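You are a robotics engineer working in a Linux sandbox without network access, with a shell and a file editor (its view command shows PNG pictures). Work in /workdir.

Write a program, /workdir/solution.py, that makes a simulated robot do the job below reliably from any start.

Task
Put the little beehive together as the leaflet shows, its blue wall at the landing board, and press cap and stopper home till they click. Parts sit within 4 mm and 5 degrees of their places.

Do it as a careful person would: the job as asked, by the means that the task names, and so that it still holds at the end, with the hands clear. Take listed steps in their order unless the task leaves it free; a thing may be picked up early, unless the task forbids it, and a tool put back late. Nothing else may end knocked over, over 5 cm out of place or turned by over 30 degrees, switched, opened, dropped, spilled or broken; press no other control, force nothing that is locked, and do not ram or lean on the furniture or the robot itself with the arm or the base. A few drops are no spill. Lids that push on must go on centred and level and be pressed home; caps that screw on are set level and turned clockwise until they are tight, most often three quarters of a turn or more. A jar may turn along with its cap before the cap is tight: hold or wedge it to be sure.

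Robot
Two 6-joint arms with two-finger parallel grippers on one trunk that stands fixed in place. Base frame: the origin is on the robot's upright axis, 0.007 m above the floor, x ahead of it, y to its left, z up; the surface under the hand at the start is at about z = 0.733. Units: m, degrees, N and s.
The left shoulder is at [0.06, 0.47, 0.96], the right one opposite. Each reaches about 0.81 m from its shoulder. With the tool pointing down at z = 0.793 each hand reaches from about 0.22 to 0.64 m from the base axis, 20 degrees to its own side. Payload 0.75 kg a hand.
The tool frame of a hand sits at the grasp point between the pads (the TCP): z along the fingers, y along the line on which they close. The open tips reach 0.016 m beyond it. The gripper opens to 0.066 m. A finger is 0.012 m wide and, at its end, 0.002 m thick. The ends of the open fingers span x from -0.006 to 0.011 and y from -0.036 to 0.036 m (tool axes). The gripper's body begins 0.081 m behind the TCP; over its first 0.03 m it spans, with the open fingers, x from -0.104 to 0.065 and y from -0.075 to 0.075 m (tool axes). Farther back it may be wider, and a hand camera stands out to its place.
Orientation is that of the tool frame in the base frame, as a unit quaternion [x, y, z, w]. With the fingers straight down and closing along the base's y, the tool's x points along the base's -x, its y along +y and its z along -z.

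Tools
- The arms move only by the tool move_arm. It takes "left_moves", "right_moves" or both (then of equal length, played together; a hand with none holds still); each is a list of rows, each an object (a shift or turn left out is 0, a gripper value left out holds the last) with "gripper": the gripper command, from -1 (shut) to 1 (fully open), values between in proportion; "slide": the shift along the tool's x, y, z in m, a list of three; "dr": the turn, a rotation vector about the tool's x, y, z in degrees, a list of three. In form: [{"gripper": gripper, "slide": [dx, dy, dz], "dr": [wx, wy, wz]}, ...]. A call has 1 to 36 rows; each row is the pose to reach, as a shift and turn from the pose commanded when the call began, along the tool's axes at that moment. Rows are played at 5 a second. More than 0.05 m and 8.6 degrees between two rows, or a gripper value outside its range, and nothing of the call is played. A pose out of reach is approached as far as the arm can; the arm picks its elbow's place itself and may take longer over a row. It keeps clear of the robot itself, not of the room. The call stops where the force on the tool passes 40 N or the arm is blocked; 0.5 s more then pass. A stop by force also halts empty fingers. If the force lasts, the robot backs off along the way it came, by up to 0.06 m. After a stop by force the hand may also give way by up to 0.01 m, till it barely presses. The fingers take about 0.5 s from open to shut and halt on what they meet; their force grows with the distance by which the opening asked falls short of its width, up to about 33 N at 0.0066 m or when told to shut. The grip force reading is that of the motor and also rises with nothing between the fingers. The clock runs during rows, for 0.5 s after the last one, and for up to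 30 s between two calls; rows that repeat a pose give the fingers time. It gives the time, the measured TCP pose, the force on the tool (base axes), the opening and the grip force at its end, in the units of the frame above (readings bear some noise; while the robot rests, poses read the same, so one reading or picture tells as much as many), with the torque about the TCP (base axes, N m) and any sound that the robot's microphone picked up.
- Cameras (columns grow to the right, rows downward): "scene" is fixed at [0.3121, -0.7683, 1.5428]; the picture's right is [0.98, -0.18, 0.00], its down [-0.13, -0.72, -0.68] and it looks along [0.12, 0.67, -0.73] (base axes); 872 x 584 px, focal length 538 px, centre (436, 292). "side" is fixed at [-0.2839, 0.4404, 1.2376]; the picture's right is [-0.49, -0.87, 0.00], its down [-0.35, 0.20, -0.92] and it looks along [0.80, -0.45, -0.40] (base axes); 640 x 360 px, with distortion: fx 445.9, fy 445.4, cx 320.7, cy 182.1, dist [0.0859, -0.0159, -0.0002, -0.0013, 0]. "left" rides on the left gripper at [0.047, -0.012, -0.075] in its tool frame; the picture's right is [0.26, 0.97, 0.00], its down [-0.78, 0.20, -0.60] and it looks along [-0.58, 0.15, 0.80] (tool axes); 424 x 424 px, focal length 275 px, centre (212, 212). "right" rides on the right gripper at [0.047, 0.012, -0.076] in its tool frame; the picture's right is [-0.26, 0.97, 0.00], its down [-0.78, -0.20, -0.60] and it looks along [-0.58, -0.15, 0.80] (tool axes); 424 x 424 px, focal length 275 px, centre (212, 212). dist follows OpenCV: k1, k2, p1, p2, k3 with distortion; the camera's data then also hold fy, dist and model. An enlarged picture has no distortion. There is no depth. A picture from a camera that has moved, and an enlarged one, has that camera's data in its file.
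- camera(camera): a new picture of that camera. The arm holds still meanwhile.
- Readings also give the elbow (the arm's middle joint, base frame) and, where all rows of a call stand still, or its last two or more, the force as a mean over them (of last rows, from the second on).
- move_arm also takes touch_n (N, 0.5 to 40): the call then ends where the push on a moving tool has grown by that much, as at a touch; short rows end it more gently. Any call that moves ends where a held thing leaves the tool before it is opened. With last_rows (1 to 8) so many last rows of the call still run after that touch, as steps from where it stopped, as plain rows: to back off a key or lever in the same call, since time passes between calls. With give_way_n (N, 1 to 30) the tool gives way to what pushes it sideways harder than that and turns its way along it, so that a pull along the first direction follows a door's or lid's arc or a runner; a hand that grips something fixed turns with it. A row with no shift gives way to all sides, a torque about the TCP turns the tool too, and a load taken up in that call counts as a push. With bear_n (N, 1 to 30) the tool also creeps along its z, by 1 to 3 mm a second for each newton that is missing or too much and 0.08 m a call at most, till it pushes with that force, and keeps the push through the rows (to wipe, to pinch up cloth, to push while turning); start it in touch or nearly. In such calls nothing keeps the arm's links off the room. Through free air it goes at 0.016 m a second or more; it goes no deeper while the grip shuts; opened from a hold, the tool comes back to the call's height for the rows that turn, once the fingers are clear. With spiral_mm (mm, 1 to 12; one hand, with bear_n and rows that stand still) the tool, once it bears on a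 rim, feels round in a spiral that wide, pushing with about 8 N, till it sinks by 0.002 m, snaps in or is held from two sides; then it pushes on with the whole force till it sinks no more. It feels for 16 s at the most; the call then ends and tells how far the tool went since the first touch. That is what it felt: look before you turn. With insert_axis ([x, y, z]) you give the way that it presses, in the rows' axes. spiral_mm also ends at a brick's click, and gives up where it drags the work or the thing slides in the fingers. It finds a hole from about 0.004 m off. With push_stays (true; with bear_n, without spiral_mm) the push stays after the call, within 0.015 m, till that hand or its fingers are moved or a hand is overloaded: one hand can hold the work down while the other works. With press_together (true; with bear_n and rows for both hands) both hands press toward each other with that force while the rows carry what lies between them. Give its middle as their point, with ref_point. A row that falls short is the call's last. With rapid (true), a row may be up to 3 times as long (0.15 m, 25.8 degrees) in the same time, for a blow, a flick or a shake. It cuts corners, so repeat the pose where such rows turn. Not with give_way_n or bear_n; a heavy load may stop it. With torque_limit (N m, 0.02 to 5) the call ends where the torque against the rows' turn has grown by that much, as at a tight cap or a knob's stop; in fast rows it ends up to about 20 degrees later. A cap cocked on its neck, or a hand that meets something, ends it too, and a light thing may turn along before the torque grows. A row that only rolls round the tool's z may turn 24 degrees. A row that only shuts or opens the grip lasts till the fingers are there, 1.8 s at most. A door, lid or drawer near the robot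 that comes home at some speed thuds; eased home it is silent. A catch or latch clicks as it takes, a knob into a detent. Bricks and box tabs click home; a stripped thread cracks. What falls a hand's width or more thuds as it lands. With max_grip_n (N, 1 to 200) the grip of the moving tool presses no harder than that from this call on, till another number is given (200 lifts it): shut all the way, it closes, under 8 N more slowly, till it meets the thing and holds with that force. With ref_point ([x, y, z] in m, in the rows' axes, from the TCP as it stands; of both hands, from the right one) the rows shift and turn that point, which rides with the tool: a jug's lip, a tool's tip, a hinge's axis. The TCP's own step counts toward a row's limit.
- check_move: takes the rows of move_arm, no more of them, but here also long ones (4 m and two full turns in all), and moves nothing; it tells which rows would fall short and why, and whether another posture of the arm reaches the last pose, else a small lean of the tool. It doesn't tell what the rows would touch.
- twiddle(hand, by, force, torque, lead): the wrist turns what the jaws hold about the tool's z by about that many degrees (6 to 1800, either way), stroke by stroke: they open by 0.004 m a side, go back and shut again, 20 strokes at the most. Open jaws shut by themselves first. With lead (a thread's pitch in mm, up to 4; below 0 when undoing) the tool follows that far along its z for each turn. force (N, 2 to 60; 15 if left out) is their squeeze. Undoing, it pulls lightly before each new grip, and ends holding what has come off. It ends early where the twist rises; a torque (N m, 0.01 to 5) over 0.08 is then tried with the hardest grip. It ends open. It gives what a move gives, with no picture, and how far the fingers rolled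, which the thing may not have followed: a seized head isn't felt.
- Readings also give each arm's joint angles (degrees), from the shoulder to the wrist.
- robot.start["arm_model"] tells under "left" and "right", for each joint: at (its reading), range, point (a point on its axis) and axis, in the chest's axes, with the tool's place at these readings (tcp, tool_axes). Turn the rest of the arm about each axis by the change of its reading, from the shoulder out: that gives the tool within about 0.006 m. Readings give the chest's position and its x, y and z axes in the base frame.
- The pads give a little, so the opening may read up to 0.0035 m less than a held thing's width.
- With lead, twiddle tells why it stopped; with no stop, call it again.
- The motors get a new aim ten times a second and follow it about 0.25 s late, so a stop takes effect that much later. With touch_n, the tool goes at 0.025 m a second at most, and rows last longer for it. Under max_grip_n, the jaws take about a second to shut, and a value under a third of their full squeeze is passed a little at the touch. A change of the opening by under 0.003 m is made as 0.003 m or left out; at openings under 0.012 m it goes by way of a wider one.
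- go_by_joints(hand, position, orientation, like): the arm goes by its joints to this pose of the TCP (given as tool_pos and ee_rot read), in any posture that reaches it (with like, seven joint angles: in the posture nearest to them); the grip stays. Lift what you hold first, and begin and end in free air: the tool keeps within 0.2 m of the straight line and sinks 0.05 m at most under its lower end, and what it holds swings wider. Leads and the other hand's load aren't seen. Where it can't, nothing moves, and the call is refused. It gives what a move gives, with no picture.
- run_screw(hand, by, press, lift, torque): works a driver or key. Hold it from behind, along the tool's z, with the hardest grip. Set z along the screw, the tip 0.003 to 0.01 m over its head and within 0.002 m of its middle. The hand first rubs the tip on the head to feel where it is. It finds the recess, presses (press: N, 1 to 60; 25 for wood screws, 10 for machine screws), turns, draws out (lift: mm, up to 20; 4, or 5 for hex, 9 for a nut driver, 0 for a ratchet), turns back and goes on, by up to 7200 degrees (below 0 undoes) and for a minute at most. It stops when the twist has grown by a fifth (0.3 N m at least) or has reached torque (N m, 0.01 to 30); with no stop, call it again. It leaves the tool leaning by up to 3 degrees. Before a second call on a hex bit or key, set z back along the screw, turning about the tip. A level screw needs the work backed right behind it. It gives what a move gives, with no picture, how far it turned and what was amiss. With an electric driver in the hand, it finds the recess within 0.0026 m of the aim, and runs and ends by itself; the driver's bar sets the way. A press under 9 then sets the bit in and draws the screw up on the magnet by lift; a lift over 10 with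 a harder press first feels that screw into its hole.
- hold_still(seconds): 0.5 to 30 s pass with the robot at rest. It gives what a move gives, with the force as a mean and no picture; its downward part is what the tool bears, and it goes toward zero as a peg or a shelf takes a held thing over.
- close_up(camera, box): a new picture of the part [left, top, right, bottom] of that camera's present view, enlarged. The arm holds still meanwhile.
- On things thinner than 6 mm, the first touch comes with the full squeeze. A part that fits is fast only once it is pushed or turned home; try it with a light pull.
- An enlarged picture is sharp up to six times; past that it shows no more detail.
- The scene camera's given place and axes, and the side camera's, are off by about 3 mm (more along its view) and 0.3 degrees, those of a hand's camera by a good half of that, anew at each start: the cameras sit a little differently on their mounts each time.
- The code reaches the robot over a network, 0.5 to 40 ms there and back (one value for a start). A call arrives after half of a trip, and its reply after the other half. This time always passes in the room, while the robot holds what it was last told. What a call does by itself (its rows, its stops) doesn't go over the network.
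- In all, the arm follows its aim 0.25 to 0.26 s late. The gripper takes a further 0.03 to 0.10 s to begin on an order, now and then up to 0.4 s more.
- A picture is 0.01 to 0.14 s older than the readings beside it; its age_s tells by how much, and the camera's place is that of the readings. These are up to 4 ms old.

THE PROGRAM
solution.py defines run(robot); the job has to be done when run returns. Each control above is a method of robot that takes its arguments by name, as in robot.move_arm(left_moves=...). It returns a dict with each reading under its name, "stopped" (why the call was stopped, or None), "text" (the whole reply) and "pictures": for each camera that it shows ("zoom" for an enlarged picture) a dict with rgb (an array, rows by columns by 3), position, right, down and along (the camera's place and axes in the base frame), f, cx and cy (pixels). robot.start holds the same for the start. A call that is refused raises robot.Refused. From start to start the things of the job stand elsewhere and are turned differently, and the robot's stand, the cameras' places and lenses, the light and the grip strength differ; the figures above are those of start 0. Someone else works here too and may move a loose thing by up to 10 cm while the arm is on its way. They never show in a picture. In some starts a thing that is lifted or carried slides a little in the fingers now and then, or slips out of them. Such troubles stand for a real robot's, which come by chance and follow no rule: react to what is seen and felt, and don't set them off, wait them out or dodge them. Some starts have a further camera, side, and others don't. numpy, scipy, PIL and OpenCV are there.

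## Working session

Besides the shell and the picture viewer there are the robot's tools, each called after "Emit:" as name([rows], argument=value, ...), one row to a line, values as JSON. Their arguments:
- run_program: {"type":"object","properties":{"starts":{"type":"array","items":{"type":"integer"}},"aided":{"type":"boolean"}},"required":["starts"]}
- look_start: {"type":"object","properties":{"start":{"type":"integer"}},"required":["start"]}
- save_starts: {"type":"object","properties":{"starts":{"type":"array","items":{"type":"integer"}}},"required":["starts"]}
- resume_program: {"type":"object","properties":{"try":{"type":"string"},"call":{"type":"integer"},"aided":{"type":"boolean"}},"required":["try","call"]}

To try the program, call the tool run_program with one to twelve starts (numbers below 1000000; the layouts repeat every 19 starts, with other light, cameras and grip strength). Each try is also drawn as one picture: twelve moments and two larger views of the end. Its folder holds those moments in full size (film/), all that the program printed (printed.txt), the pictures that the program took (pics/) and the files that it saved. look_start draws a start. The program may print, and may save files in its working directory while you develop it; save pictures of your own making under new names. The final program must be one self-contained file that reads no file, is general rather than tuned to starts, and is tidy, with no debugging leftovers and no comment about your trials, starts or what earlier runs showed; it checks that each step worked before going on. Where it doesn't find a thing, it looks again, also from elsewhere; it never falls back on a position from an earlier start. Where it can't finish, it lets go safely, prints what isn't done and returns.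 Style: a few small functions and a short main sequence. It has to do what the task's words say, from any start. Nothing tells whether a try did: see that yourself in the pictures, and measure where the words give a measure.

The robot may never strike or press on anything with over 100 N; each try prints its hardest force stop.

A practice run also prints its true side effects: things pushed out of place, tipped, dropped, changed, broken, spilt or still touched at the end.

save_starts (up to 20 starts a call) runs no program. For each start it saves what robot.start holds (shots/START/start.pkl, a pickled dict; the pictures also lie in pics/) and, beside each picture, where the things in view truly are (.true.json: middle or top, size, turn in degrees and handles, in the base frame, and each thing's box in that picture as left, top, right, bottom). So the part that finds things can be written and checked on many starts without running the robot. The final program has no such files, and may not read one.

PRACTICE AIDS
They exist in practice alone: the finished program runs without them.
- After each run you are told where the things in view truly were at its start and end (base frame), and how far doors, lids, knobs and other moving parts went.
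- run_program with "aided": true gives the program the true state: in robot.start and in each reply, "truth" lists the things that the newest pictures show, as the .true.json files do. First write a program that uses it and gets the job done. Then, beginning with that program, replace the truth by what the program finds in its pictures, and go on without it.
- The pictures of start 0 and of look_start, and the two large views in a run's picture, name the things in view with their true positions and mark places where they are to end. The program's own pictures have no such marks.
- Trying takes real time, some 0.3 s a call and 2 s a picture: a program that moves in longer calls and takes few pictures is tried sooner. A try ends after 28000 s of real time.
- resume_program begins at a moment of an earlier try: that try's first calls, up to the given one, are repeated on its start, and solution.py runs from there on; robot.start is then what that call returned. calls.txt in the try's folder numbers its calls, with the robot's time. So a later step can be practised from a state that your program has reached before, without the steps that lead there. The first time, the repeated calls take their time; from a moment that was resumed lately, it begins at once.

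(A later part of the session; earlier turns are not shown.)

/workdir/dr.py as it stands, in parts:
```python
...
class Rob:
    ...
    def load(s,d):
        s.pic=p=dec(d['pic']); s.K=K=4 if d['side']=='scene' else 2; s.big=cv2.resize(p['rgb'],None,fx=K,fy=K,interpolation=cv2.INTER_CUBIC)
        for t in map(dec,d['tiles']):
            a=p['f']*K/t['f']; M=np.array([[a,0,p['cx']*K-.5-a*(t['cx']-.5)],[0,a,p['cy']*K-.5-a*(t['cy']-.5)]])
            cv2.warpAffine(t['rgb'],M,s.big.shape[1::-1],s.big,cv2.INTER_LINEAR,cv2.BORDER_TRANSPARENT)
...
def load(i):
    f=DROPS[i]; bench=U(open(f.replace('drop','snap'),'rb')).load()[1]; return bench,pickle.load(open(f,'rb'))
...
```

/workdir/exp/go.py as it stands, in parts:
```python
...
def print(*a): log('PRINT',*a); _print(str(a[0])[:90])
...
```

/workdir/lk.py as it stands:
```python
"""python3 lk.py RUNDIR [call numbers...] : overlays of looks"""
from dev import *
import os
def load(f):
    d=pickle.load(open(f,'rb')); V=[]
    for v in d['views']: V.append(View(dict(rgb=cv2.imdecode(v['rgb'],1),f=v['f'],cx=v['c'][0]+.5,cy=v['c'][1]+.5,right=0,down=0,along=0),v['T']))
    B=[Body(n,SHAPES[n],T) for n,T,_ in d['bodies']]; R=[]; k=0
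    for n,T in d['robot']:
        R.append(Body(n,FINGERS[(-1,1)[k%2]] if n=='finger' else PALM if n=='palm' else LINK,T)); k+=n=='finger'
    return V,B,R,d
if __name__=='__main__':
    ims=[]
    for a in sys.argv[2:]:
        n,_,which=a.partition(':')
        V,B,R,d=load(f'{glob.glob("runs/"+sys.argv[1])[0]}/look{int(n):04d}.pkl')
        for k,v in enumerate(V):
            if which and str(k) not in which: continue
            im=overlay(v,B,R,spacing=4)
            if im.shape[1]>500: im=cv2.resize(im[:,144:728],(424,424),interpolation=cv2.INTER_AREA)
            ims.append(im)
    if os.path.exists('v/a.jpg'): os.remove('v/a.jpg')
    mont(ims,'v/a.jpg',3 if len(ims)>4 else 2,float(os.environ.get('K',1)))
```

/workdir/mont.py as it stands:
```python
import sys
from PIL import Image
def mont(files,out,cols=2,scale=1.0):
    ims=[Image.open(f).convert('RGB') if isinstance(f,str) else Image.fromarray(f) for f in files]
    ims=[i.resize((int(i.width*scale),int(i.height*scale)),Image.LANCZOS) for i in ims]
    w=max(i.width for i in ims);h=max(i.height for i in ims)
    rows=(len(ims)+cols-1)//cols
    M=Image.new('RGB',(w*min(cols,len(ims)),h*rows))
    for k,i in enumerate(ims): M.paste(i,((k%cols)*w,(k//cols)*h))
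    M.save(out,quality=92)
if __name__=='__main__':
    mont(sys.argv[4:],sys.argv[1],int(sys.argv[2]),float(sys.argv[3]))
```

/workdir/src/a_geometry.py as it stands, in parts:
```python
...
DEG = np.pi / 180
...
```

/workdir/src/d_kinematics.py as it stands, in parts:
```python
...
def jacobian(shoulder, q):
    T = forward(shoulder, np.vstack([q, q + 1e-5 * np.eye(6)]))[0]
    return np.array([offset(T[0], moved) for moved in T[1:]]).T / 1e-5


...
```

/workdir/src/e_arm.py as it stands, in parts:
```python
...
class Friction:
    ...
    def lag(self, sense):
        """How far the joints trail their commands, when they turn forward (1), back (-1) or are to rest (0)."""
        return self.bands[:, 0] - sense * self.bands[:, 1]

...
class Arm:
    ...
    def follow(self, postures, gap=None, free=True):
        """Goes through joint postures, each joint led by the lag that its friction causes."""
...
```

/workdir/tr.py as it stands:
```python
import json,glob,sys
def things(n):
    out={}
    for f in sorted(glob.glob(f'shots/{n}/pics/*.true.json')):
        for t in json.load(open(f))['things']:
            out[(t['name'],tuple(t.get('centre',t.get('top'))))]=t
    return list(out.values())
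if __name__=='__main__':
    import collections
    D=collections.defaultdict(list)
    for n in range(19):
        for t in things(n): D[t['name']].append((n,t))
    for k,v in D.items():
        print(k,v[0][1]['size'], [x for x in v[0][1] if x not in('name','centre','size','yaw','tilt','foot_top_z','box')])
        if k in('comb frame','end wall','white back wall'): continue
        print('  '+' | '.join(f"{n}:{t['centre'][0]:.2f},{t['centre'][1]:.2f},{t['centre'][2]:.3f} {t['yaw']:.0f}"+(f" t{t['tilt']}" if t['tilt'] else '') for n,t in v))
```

Emit:
run_program(starts=[125,129,132,135], aided=true)

```text
start 125: the program ran to its end; ended at 169 s after 201 calls; force stops 0; side effects: none; picture: runs/038_start125/film.png
truly, at the start (base frame, m): hive floor middle [0.594, -0.09, 0.806], turned -127.0 degrees; blue front wall middle [0.766, 0.121, 0.797], turned -123.0 degrees; white back wall middle [0.808, 0.093, 0.797], turned -123.0 degrees; end wall middle [0.728, 0.146, 0.797], turned -123.0 degrees; end wall middle [0.692, 0.169, 0.797], turned -123.0 degrees; yellow entrance slide middle [0.414, -0.212, 0.747], turned 126.0 degrees; green vent slide middle [0.528, 0.047, 0.741], turned 96.0 degrees; comb frame middle [0.671, 0.323, 0.787], turned -126.0 degrees; comb frame middle [0.645, 0.287, 0.787], turned -126.0 degrees; comb frame middle [0.619, 0.252, 0.787], turned -126.0 degrees; comb frame middle [0.593, 0.216, 0.787], turned -126.0 degrees; black feeder middle [0.566, 0.178, 0.787], turned -126.0 degrees; sugar slab middle [0.539, 0.141, 0.782], turned -126.0 degrees; crown board middle [0.243, -0.262, 0.75], turned -115.0 degrees; queen cage middle [0.383, 0.041, 0.773], turned 149.0 degrees; hive roof middle [0.413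, -0.391, 0.772], turned -139.0 degrees
truly, at the end (base frame, m): hive floor middle [0.594, -0.09, 0.806], turned -127.0 degrees; blue front wall middle [0.771, 0.112, 0.797], turned -122.0 degrees; white back wall middle [0.814, 0.085, 0.797], turned -122.0 degrees; end wall middle [0.733, 0.136, 0.797], turned -122.0 degrees; end wall middle [0.691, 0.162, 0.797], turned -122.0 degrees; yellow entrance slide middle [0.414, -0.212, 0.747], turned 126.0 degrees; green vent slide middle [0.528, 0.047, 0.741], turned 96.0 degrees; comb frame middle [0.671, 0.323, 0.787], turned -126.0 degrees; comb frame middle [0.645, 0.287, 0.787], turned -126.0 degrees; comb frame middle [0.619, 0.252, 0.787], turned -126.0 degrees; comb frame middle [0.593, 0.216, 0.787], turned -126.0 degrees; black feeder middle [0.566, 0.178, 0.787], turned -126.0 degrees; sugar slab middle [0.539, 0.141, 0.782], turned -126.0 degrees; crown board middle [0.243, -0.262, 0.75], turned -115.0 degrees; queen cage middle [0.383, 0.041, 0.773], turned 149.0 degrees; hive roof middle [0.413, -0.391, 0.772], turned -139.0 degrees
left end wall [ 20.  -88.2  96. ] slant 32 z [-0.3  0.5 -0.8] reach 4 gap 14.399999999999999
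hand [ 0.6 -5.1] rack [0.1 0.1] yaw -0.0 gap 13.6 [ 6.8 -2.1  0.8] 0.39
hand [ 2.9 -6.9] rack [0.8 0.8] yaw 0.3 gap 12.4 [-5.3  9.1  1.9] 0.42
hand [29.1 -4.8] rack [19.9  4.4] yaw 3.8 gap 12.0 [2.1 3.2 2.5] 0.42
hand [34.1 -5. ] rack [20.   4.6] yaw 3.8 gap 12.0 [-12.3  15.8   3.4] 0.39
left end wall [   0.  -101.8   94.9] slant 31 z [-0.   0.5 -0.9] reach 4 gap 13.6
hand [-0.7 -1.7] rack [ 0.1 -0.5] yaw -0.1 gap 13.6 [-18.6   4.8   2.5] 0.42
hand [-13.9   1.2] rack [-7.7  3.6] yaw -1.8 gap 13.2 [-0.8 -3.7  0.9] 0.43
hand [-23.7   2.4] rack [-12.    5.4] yaw -2.7 gap 13.2 [-19.7   2.7   3.4] 0.41
hand [-37.8   4.6] rack [-14.5   6.6] yaw -3.2 gap 13.6 [-21.6   2.4   5.8] 0.40

start 129: the program ran to its end; ended at 155 s after 203 calls; force stops 0; side effects: none; picture: runs/038_start129/film.png
truly, at the start (base frame, m): hive floor middle [0.597, -0.163, 0.815], turned -105.0 degrees; blue front wall middle [0.692, 0.097, 0.806], turned -120.0 degrees; white back wall middle [0.736, 0.073, 0.806], turned -120.0 degrees; end wall middle [0.652, 0.12, 0.806], turned -120.0 degrees; end wall middle [0.616, 0.141, 0.806], turned -120.0 degrees; yellow entrance slide middle [0.357, -0.018, 0.751], turned -57.0 degrees; green vent slide middle [0.544, -0.397, 0.751], turned 89.0 degrees; comb frame middle [0.514, 0.255, 0.796], turned -104.0 degrees; comb frame middle [0.503, 0.212, 0.796], turned -104.0 degrees; comb frame middle [0.493, 0.169, 0.796], turned -104.0 degrees; comb frame middle [0.482, 0.127, 0.796], turned -104.0 degrees; black feeder middle [0.471, 0.081, 0.796], turned -104.0 degrees; sugar slab middle [0.46, 0.036, 0.792], turned -104.0 degrees; crown board middle [0.335, -0.457, 0.759], turned -103.0 degrees; queen cage middle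 [0.612, -0.338, 0.783], turned -74.0 degrees; hive roof middle [0.557, -0.559, 0.782], turned -14.0 degrees
truly, at the end (base frame, m): hive floor middle [0.597, -0.163, 0.815], turned -105.0 degrees; blue front wall middle [0.704, 0.101, 0.806], turned -120.0 degrees; white back wall middle [0.748, 0.077, 0.806], turned -120.0 degrees; end wall middle [0.664, 0.124, 0.806], turned -120.0 degrees; end wall middle [0.621, 0.147, 0.806], turned -119.0 degrees; yellow entrance slide middle [0.357, -0.018, 0.751], turned -57.0 degrees; green vent slide middle [0.544, -0.397, 0.751], turned 89.0 degrees; comb frame middle [0.514, 0.255, 0.796], turned -104.0 degrees; comb frame middle [0.503, 0.212, 0.796], turned -104.0 degrees; comb frame middle [0.493, 0.169, 0.796], turned -104.0 degrees; comb frame middle [0.482, 0.127, 0.796], turned -104.0 degrees; black feeder middle [0.471, 0.081, 0.796], turned -104.0 degrees; sugar slab middle [0.46, 0.036, 0.792], turned -104.0 degrees; crown board middle [0.335, -0.457, 0.759], turned -103.0 degrees; queen cage middle [0.612, -0.338, 0.783], turned -74.0 degrees; hive roof middle [0.557, -0.559, 0.782], turned -14.0 degrees
left end wall [ 20.  -88.2  96. ] slant 25 z [-0.   0.4 -0.9] reach 4 gap 13.0
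hand [2.2 0.1] rack [-0.  -0.1] yaw 0.1 gap 12.6 [-12.3  11.9   4.6] 0.50
hand [7.  0.6] rack [0.4 1.1] yaw 0.7 gap 12.2 [-10.6  14.3   5.6] 0.49
hand [29.9  6.5] rack [17.   9.3] yaw 2.7 gap 11.9 [2.1 4.5 3.7] 0.47
hand [33.5  6.1] rack [17.1  9.4] yaw 2.7 gap 11.9 [-6.4 14.   5.7] 0.45
left end wall [ -20.  -101.9   94.9] slant 25 z [ 0.   0.4 -0.9] reach 4 gap 11.5
hand [-4.1 -2.6] rack [-1.8 -2.4] yaw -1.3 gap 11.2 [ 1.6 -3.3  0. ] 0.46
hand [-11.6  -2.4] rack [-6.9 -1.3] yaw -2.2 gap 11.2 [ 7.  -8.8  0.2] 0.43
hand [-52.8   1.6] rack [-25.7  -0.1] yaw -2.7 gap 11.5 [ 4.  -3.3 -0.8] 0.47
hand [-56.4   0.8] rack [-27.2  -0.5] yaw -2.7 gap 11.2 [-1.  -3.8  0.4] 0.45

start 132: the program crashed; ended at 90 s after 125 calls; force stops 0; side effects: none; picture: runs/038_start132/film.png
truly, at the start (base frame, m): hive floor middle [0.546, -0.104, 0.81], turned -125.0 degrees; blue front wall middle [0.785, 0.129, 0.801], turned -115.0 degrees; white back wall middle [0.83, 0.108, 0.801], turned -115.0 degrees; end wall middle [0.743, 0.148, 0.801], turned -115.0 degrees; end wall middle [0.705, 0.166, 0.801], turned -115.0 degrees; yellow entrance slide middle [0.435, 0.138, 0.761], turned -15.0 degrees; green vent slide middle [0.509, 0.114, 0.746], turned -2.0 degrees; comb frame middle [0.675, 0.366, 0.791], turned -125.0 degrees; comb frame middle [0.649, 0.33, 0.791], turned -125.0 degrees; comb frame middle [0.624, 0.294, 0.791], turned -125.0 degrees; comb frame middle [0.598, 0.258, 0.791], turned -125.0 degrees; black feeder middle [0.571, 0.22, 0.791], turned -125.0 degrees; sugar slab middle [0.545, 0.182, 0.786], turned -125.0 degrees; crown board middle [0.229, -0.237, 0.754], turned -113.0 degrees; queen cage middle [0.395, 0.098, 0.777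], turned -177.0 degrees; hive roof middle [0.397, -0.456, 0.776], turned -148.0 degrees
truly, at the end (base frame, m): hive floor middle [0.546, -0.104, 0.81], turned -125.0 degrees; blue front wall middle [0.785, 0.129, 0.801], turned -115.0 degrees; white back wall middle [0.83, 0.108, 0.801], turned -115.0 degrees; end wall middle [0.743, 0.148, 0.801], turned -115.0 degrees; end wall middle [0.711, 0.162, 0.801], turned -115.0 degrees; yellow entrance slide middle [0.435, 0.138, 0.761], turned -15.0 degrees; green vent slide middle [0.509, 0.114, 0.746], turned -2.0 degrees; comb frame middle [0.675, 0.366, 0.791], turned -125.0 degrees; comb frame middle [0.649, 0.33, 0.791], turned -125.0 degrees; comb frame middle [0.624, 0.294, 0.791], turned -125.0 degrees; comb frame middle [0.598, 0.258, 0.791], turned -125.0 degrees; black feeder middle [0.571, 0.22, 0.791], turned -125.0 degrees; sugar slab middle [0.545, 0.182, 0.786], turned -125.0 degrees; crown board middle [0.229, -0.237, 0.754], turned -113.0 degrees; queen cage middle [0.395, 0.098, 0.777], turned -177.0 degrees; hive roof middle [0.397, -0.456, 0.776], turned -148.0 degrees
left end wall [ 20.  -88.2  96. ] slant 39 z [ 0.3  0.6 -0.7] reach 4 gap 14.399999999999999
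stopped in row 4 (left hand): the held thing left the tool; the commanded pose is now the measured one
Traceback (most recent call last):
  File "solution.py", line 2634, in run
    j=max(range(len(hs)),key=lambda j:(res[j][1],-abs(hs[j].point[0]-.001*dx)))
ValueError: max() iterable argument is empty

start 135: the program ran to its end; ended at 152 s after 179 calls; force stops 0; side effects: none; picture: runs/038_start135/film.png
truly, at the start (base frame, m): hive floor middle [0.547, -0.325, 0.804], turned 78.0 degrees; blue front wall middle [0.633, -0.023, 0.795], turned -88.0 degrees; white back wall middle [0.683, -0.022, 0.795], turned -88.0 degrees; end wall middle [0.587, -0.025, 0.795], turned -88.0 degrees; end wall middle [0.545, -0.026, 0.795], turned -88.0 degrees; yellow entrance slide middle [0.344, -0.403, 0.74], turned 160.0 degrees; green vent slide middle [0.415, -0.266, 0.74], turned -98.0 degrees; comb frame middle [0.407, 0.186, 0.785], turned -95.0 degrees; comb frame middle [0.403, 0.142, 0.785], turned -95.0 degrees; comb frame middle [0.4, 0.098, 0.785], turned -95.0 degrees; comb frame middle [0.396, 0.055, 0.785], turned -95.0 degrees; black feeder middle [0.392, 0.008, 0.785], turned -95.0 degrees; sugar slab middle [0.388, -0.038, 0.78], turned -95.0 degrees; crown board middle [0.336, -0.582, 0.748], turned -98.0 degrees; queen cage middle [0.472, -0.154, 0.771], turned 105.0 degrees; hive roof middle [0.527, -0.672, 0.77], turned -103.0 degrees
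truly, at the end (base frame, m): hive floor middle [0.547, -0.325, 0.804], turned 78.0 degrees; blue front wall middle [0.633, -0.023, 0.795], turned -87.0 degrees; white back wall middle [0.683, -0.021, 0.795], turned -87.0 degrees; end wall middle [0.587, -0.025, 0.795], turned -87.0 degrees; end wall middle [0.508, 0.052, 0.761], turned -89.0 degrees; yellow entrance slide middle [0.344, -0.403, 0.74], turned 160.0 degrees; green vent slide middle [0.415, -0.266, 0.74], turned -98.0 degrees; comb frame middle [0.407, 0.186, 0.785], turned -95.0 degrees; comb frame middle [0.403, 0.142, 0.785], turned -95.0 degrees; comb frame middle [0.4, 0.098, 0.785], turned -95.0 degrees; comb frame middle [0.396, 0.055, 0.785], turned -95.0 degrees; black feeder middle [0.392, 0.008, 0.785], turned -95.0 degrees; sugar slab middle [0.388, -0.038, 0.78], turned -95.0 degrees; crown board middle [0.336, -0.582, 0.748], turned -98.0 degrees; queen cage middle [0.472, -0.154, 0.771], turned 105.0 degrees; hive roof middle [0.527, -0.672, 0.77], turned -103.0 degrees
right end wall [ 20.  -88.2  96. ] slant 25 z [-0.3  0.4 -0.9] reach 4 gap 12.7
hand [ 5.3 -7.5] rack [ 0.4 -2.1] yaw 0.9 gap 11.6 [10.2 13.8 -1.1] 0.44
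hand [21.4 -9.4] rack [ 0.5 -2. ] yaw 0.8 gap 11.4 [ 9.7 13.1  1.1] 0.41
hand [ 38.1 -10.9] rack [ 0.4 -2. ] yaw 0.8 gap 11.4 [ 5.9 11.3  2.9] 0.41
hand [ 56.7 -12.7] rack [ 0.5 -2. ] yaw 0.9 gap 10.9 [ 4.2 10.   1.9] 0.42
right end wall [-17.6 -97.8  96.7] slant 24 z [-0.5  0.4 -0.8] reach 4 gap 12.9
hand [-17.9   1.3] rack [-1.   2.3] yaw -0.3 gap 9.0 [-10.1  -8.    0.3] 0.39
hand [-37.1   0.9] rack [-1.   2.4] yaw -0.3 gap 8.8 [-9.5 -8.7  1. ] 0.39
hand [-58.   2.] rack [-1.   2.3] yaw -0.3 gap 8.8 [-12.  -10.7   0.9] 0.40
hand [-81.4   3.1] rack [-1.1  2.1] yaw -0.3 gap 8.8 [-12.2 -12.8  -0.4] 0.38
```

```bash
cd /workdir && ls runs/038_start135/look01* | sed 's/.*look//' | tr '\n' ' '; grep -E "look|PRINT" runs/038_start135/log.txt | tail -24 | cut -c1-110 | head -12
```

```text
0105.pkl 0111.pkl 0117.pkl 0123.pkl 0129.pkl 0132.pkl 0138.pkl 0142.pkl 0152.pkl 0158.pkl 0164.pkl 0170.pkl 0176.pkl 0178.pkl [90 87] look end wall 0.46/581 moved [-0.1  0.6  0.3  0.2 -0.1  0.2] left [ 0.1  0.6 -0.8  0.4  0.1  0.1] righ
[95 90] look end wall 0.45/524 moved [ 0.1  0.1  0.   0.  -0.1  0. ] 4 views all 0.47 cpu 0.5
[105 102] look wall rack 0.44/1522 moved [-2.  -0.5 -0.   0.   0.   0.9] 4 views all 0.42 cpu 4.4
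[111 115] look wall rack 0.41/1435 moved [ 0.  -0.1 -0.1  0.   0.  -0.1] 4 views all 0.41 cpu 4.3
[117 128] look wall rack 0.41/1422 moved [-0.   0.1  0.   0.   0.   0.1] 4 views all 0.41 cpu 4.2
[123 141] look wall rack 0.42/1433 moved [ 0.  -0.1 -0.1  0.   0.   0.1] 4 views all 0.42 cpu 4.8
[129 153] look wall rack 0.44/1810 moved [ 0.3 -0.   0.1  0.   0.  -0.1] 4 views all 0.43 cpu 4.2
[132 157] look wall rack 0.45/1455 moved [ 0. -0.  0.  0.  0. -0.] 3 views all 0.43 cpu 0.8
[138 162] look end wall 0.29/547 moved [-2.6  0.4  5.1  2.9 -1.1  1.7] right [ 0.9 -0.4 -0.4  0.  -0.1 -0.2] 4
[142 164] look end wall 0.33/411 moved [-0.   0.1  0.6  0.3 -0.1 -0.1] 3 views all 0.39 cpu 0.4
[152 176] look wall rack 0.39/1463 moved [ 2.2  1.1 -0.1  0.   0.  -0.3] 4 views all 0.40 cpu 4.9
[158 188] look wall rack 0.39/1434 moved [0.1 0.  0.1 0.  0.  0. ] 4 views all 0.40 cpu 4.9
```

```bash
cd /workdir && K=0.8 python3 lk.py 038_start135 105:13 111:13 123:13
```

```text
(no output)
```

View /workdir/v/a.jpg

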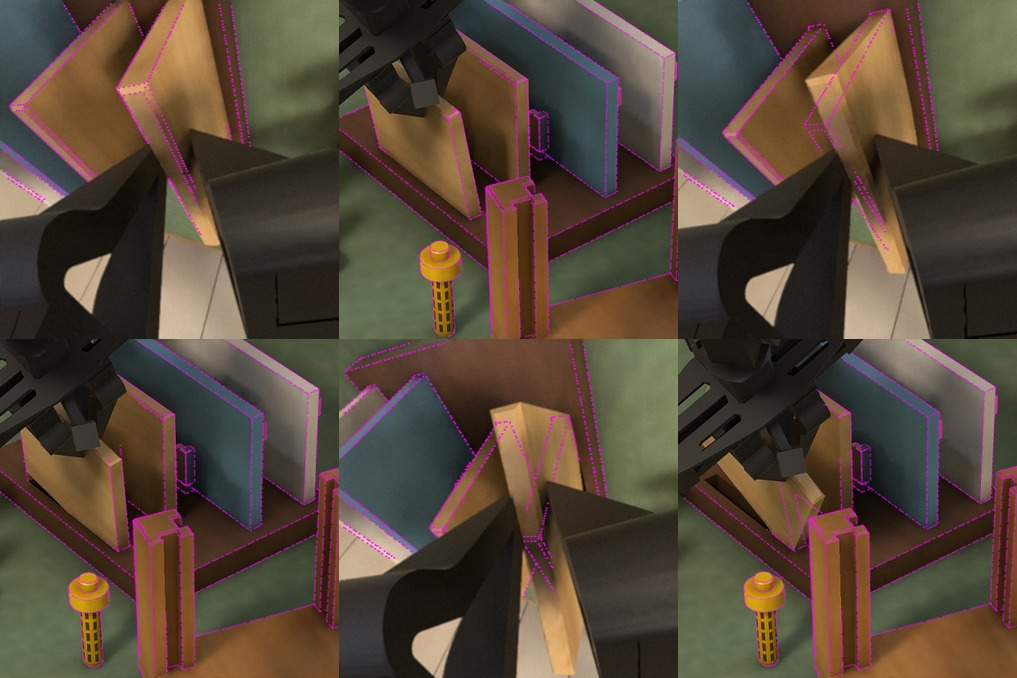

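```bash
cd /workdir && export OMP_NUM_THREADS=1 OPENBLAS_NUM_THREADS=1; cat > /tmp/t.py <<'EOF'
from dev import *
for s in (125,129,135):
    f=open(f'runs/038_start{s}/follow.pkl','rb'); X=[]
    while True:
        try: d=pickle.load(f)
        except EOFError: break
        if not d['free'] and len(d['postures'])>3:
            J=jacobian(d['sh'],d['q1']); tq=J[:3].T@d['F']; lag=d['q1']-d['postures'][-1]
            X.append('%.1f/%.1f=%.0f'%(tq[0],lag[0]/DEG,tq[0]/lag[0]))
    print(s,*X)
EOF
PYTHONPATH=$PYTHONPATH:/workdir python3 /tmp/t.py
```

```text
125 -0.8/-0.0=2191 0.8/1.5=32 3.8/3.0=72 2.6/2.4=61 5.1/3.8=76 -0.6/-0.0=1112 -2.8/-1.5=109 -2.5/-2.1=68 -4.0/-2.7=84 -4.5/-3.2=80 0.2/0.1=230
129 -0.5/-0.1=261 2.0/1.4=81 3.8/2.7=82 3.1/3.0=61 4.9/3.7=74 -0.3/-0.1=167 -1.3/-1.2=60 -2.6/-2.3=64 -0.7/-0.5=79 -2.5/-1.9=75 -0.1/0.0=-180
135 2.2/1.5=84 2.2/2.0=64 3.0/2.1=81 3.1/2.5=73 0.1/-0.0=-605 1.0/-0.4=-150 0.6/-0.2=-141 1.1/-0.3=-187 0.5/-0.2=-120 -0.1/0.0=-367
```

```bash
cd /workdir && wc src/*.py
```

```text
   187    902   6710 src/a_geometry.py
   122   1086   7565 src/b_parts.py
   215   1478  11408 src/c_vision.py
   128   1034   6781 src/d_kinematics.py
   178   1166   9590 src/e_arm.py
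   233   1345  11462 src/f_bench.py
    68    436   3616 src/g_ways.py
   373   2781  22419 src/h_finding.py
   231   1660  12305 src/i_grasps.py
   278   1532  13120 src/j_handling.py
   403   2986  24089 src/k_dragging.py
    79    336   2924 src/l_main.py
  2495  16742 131989 total
```

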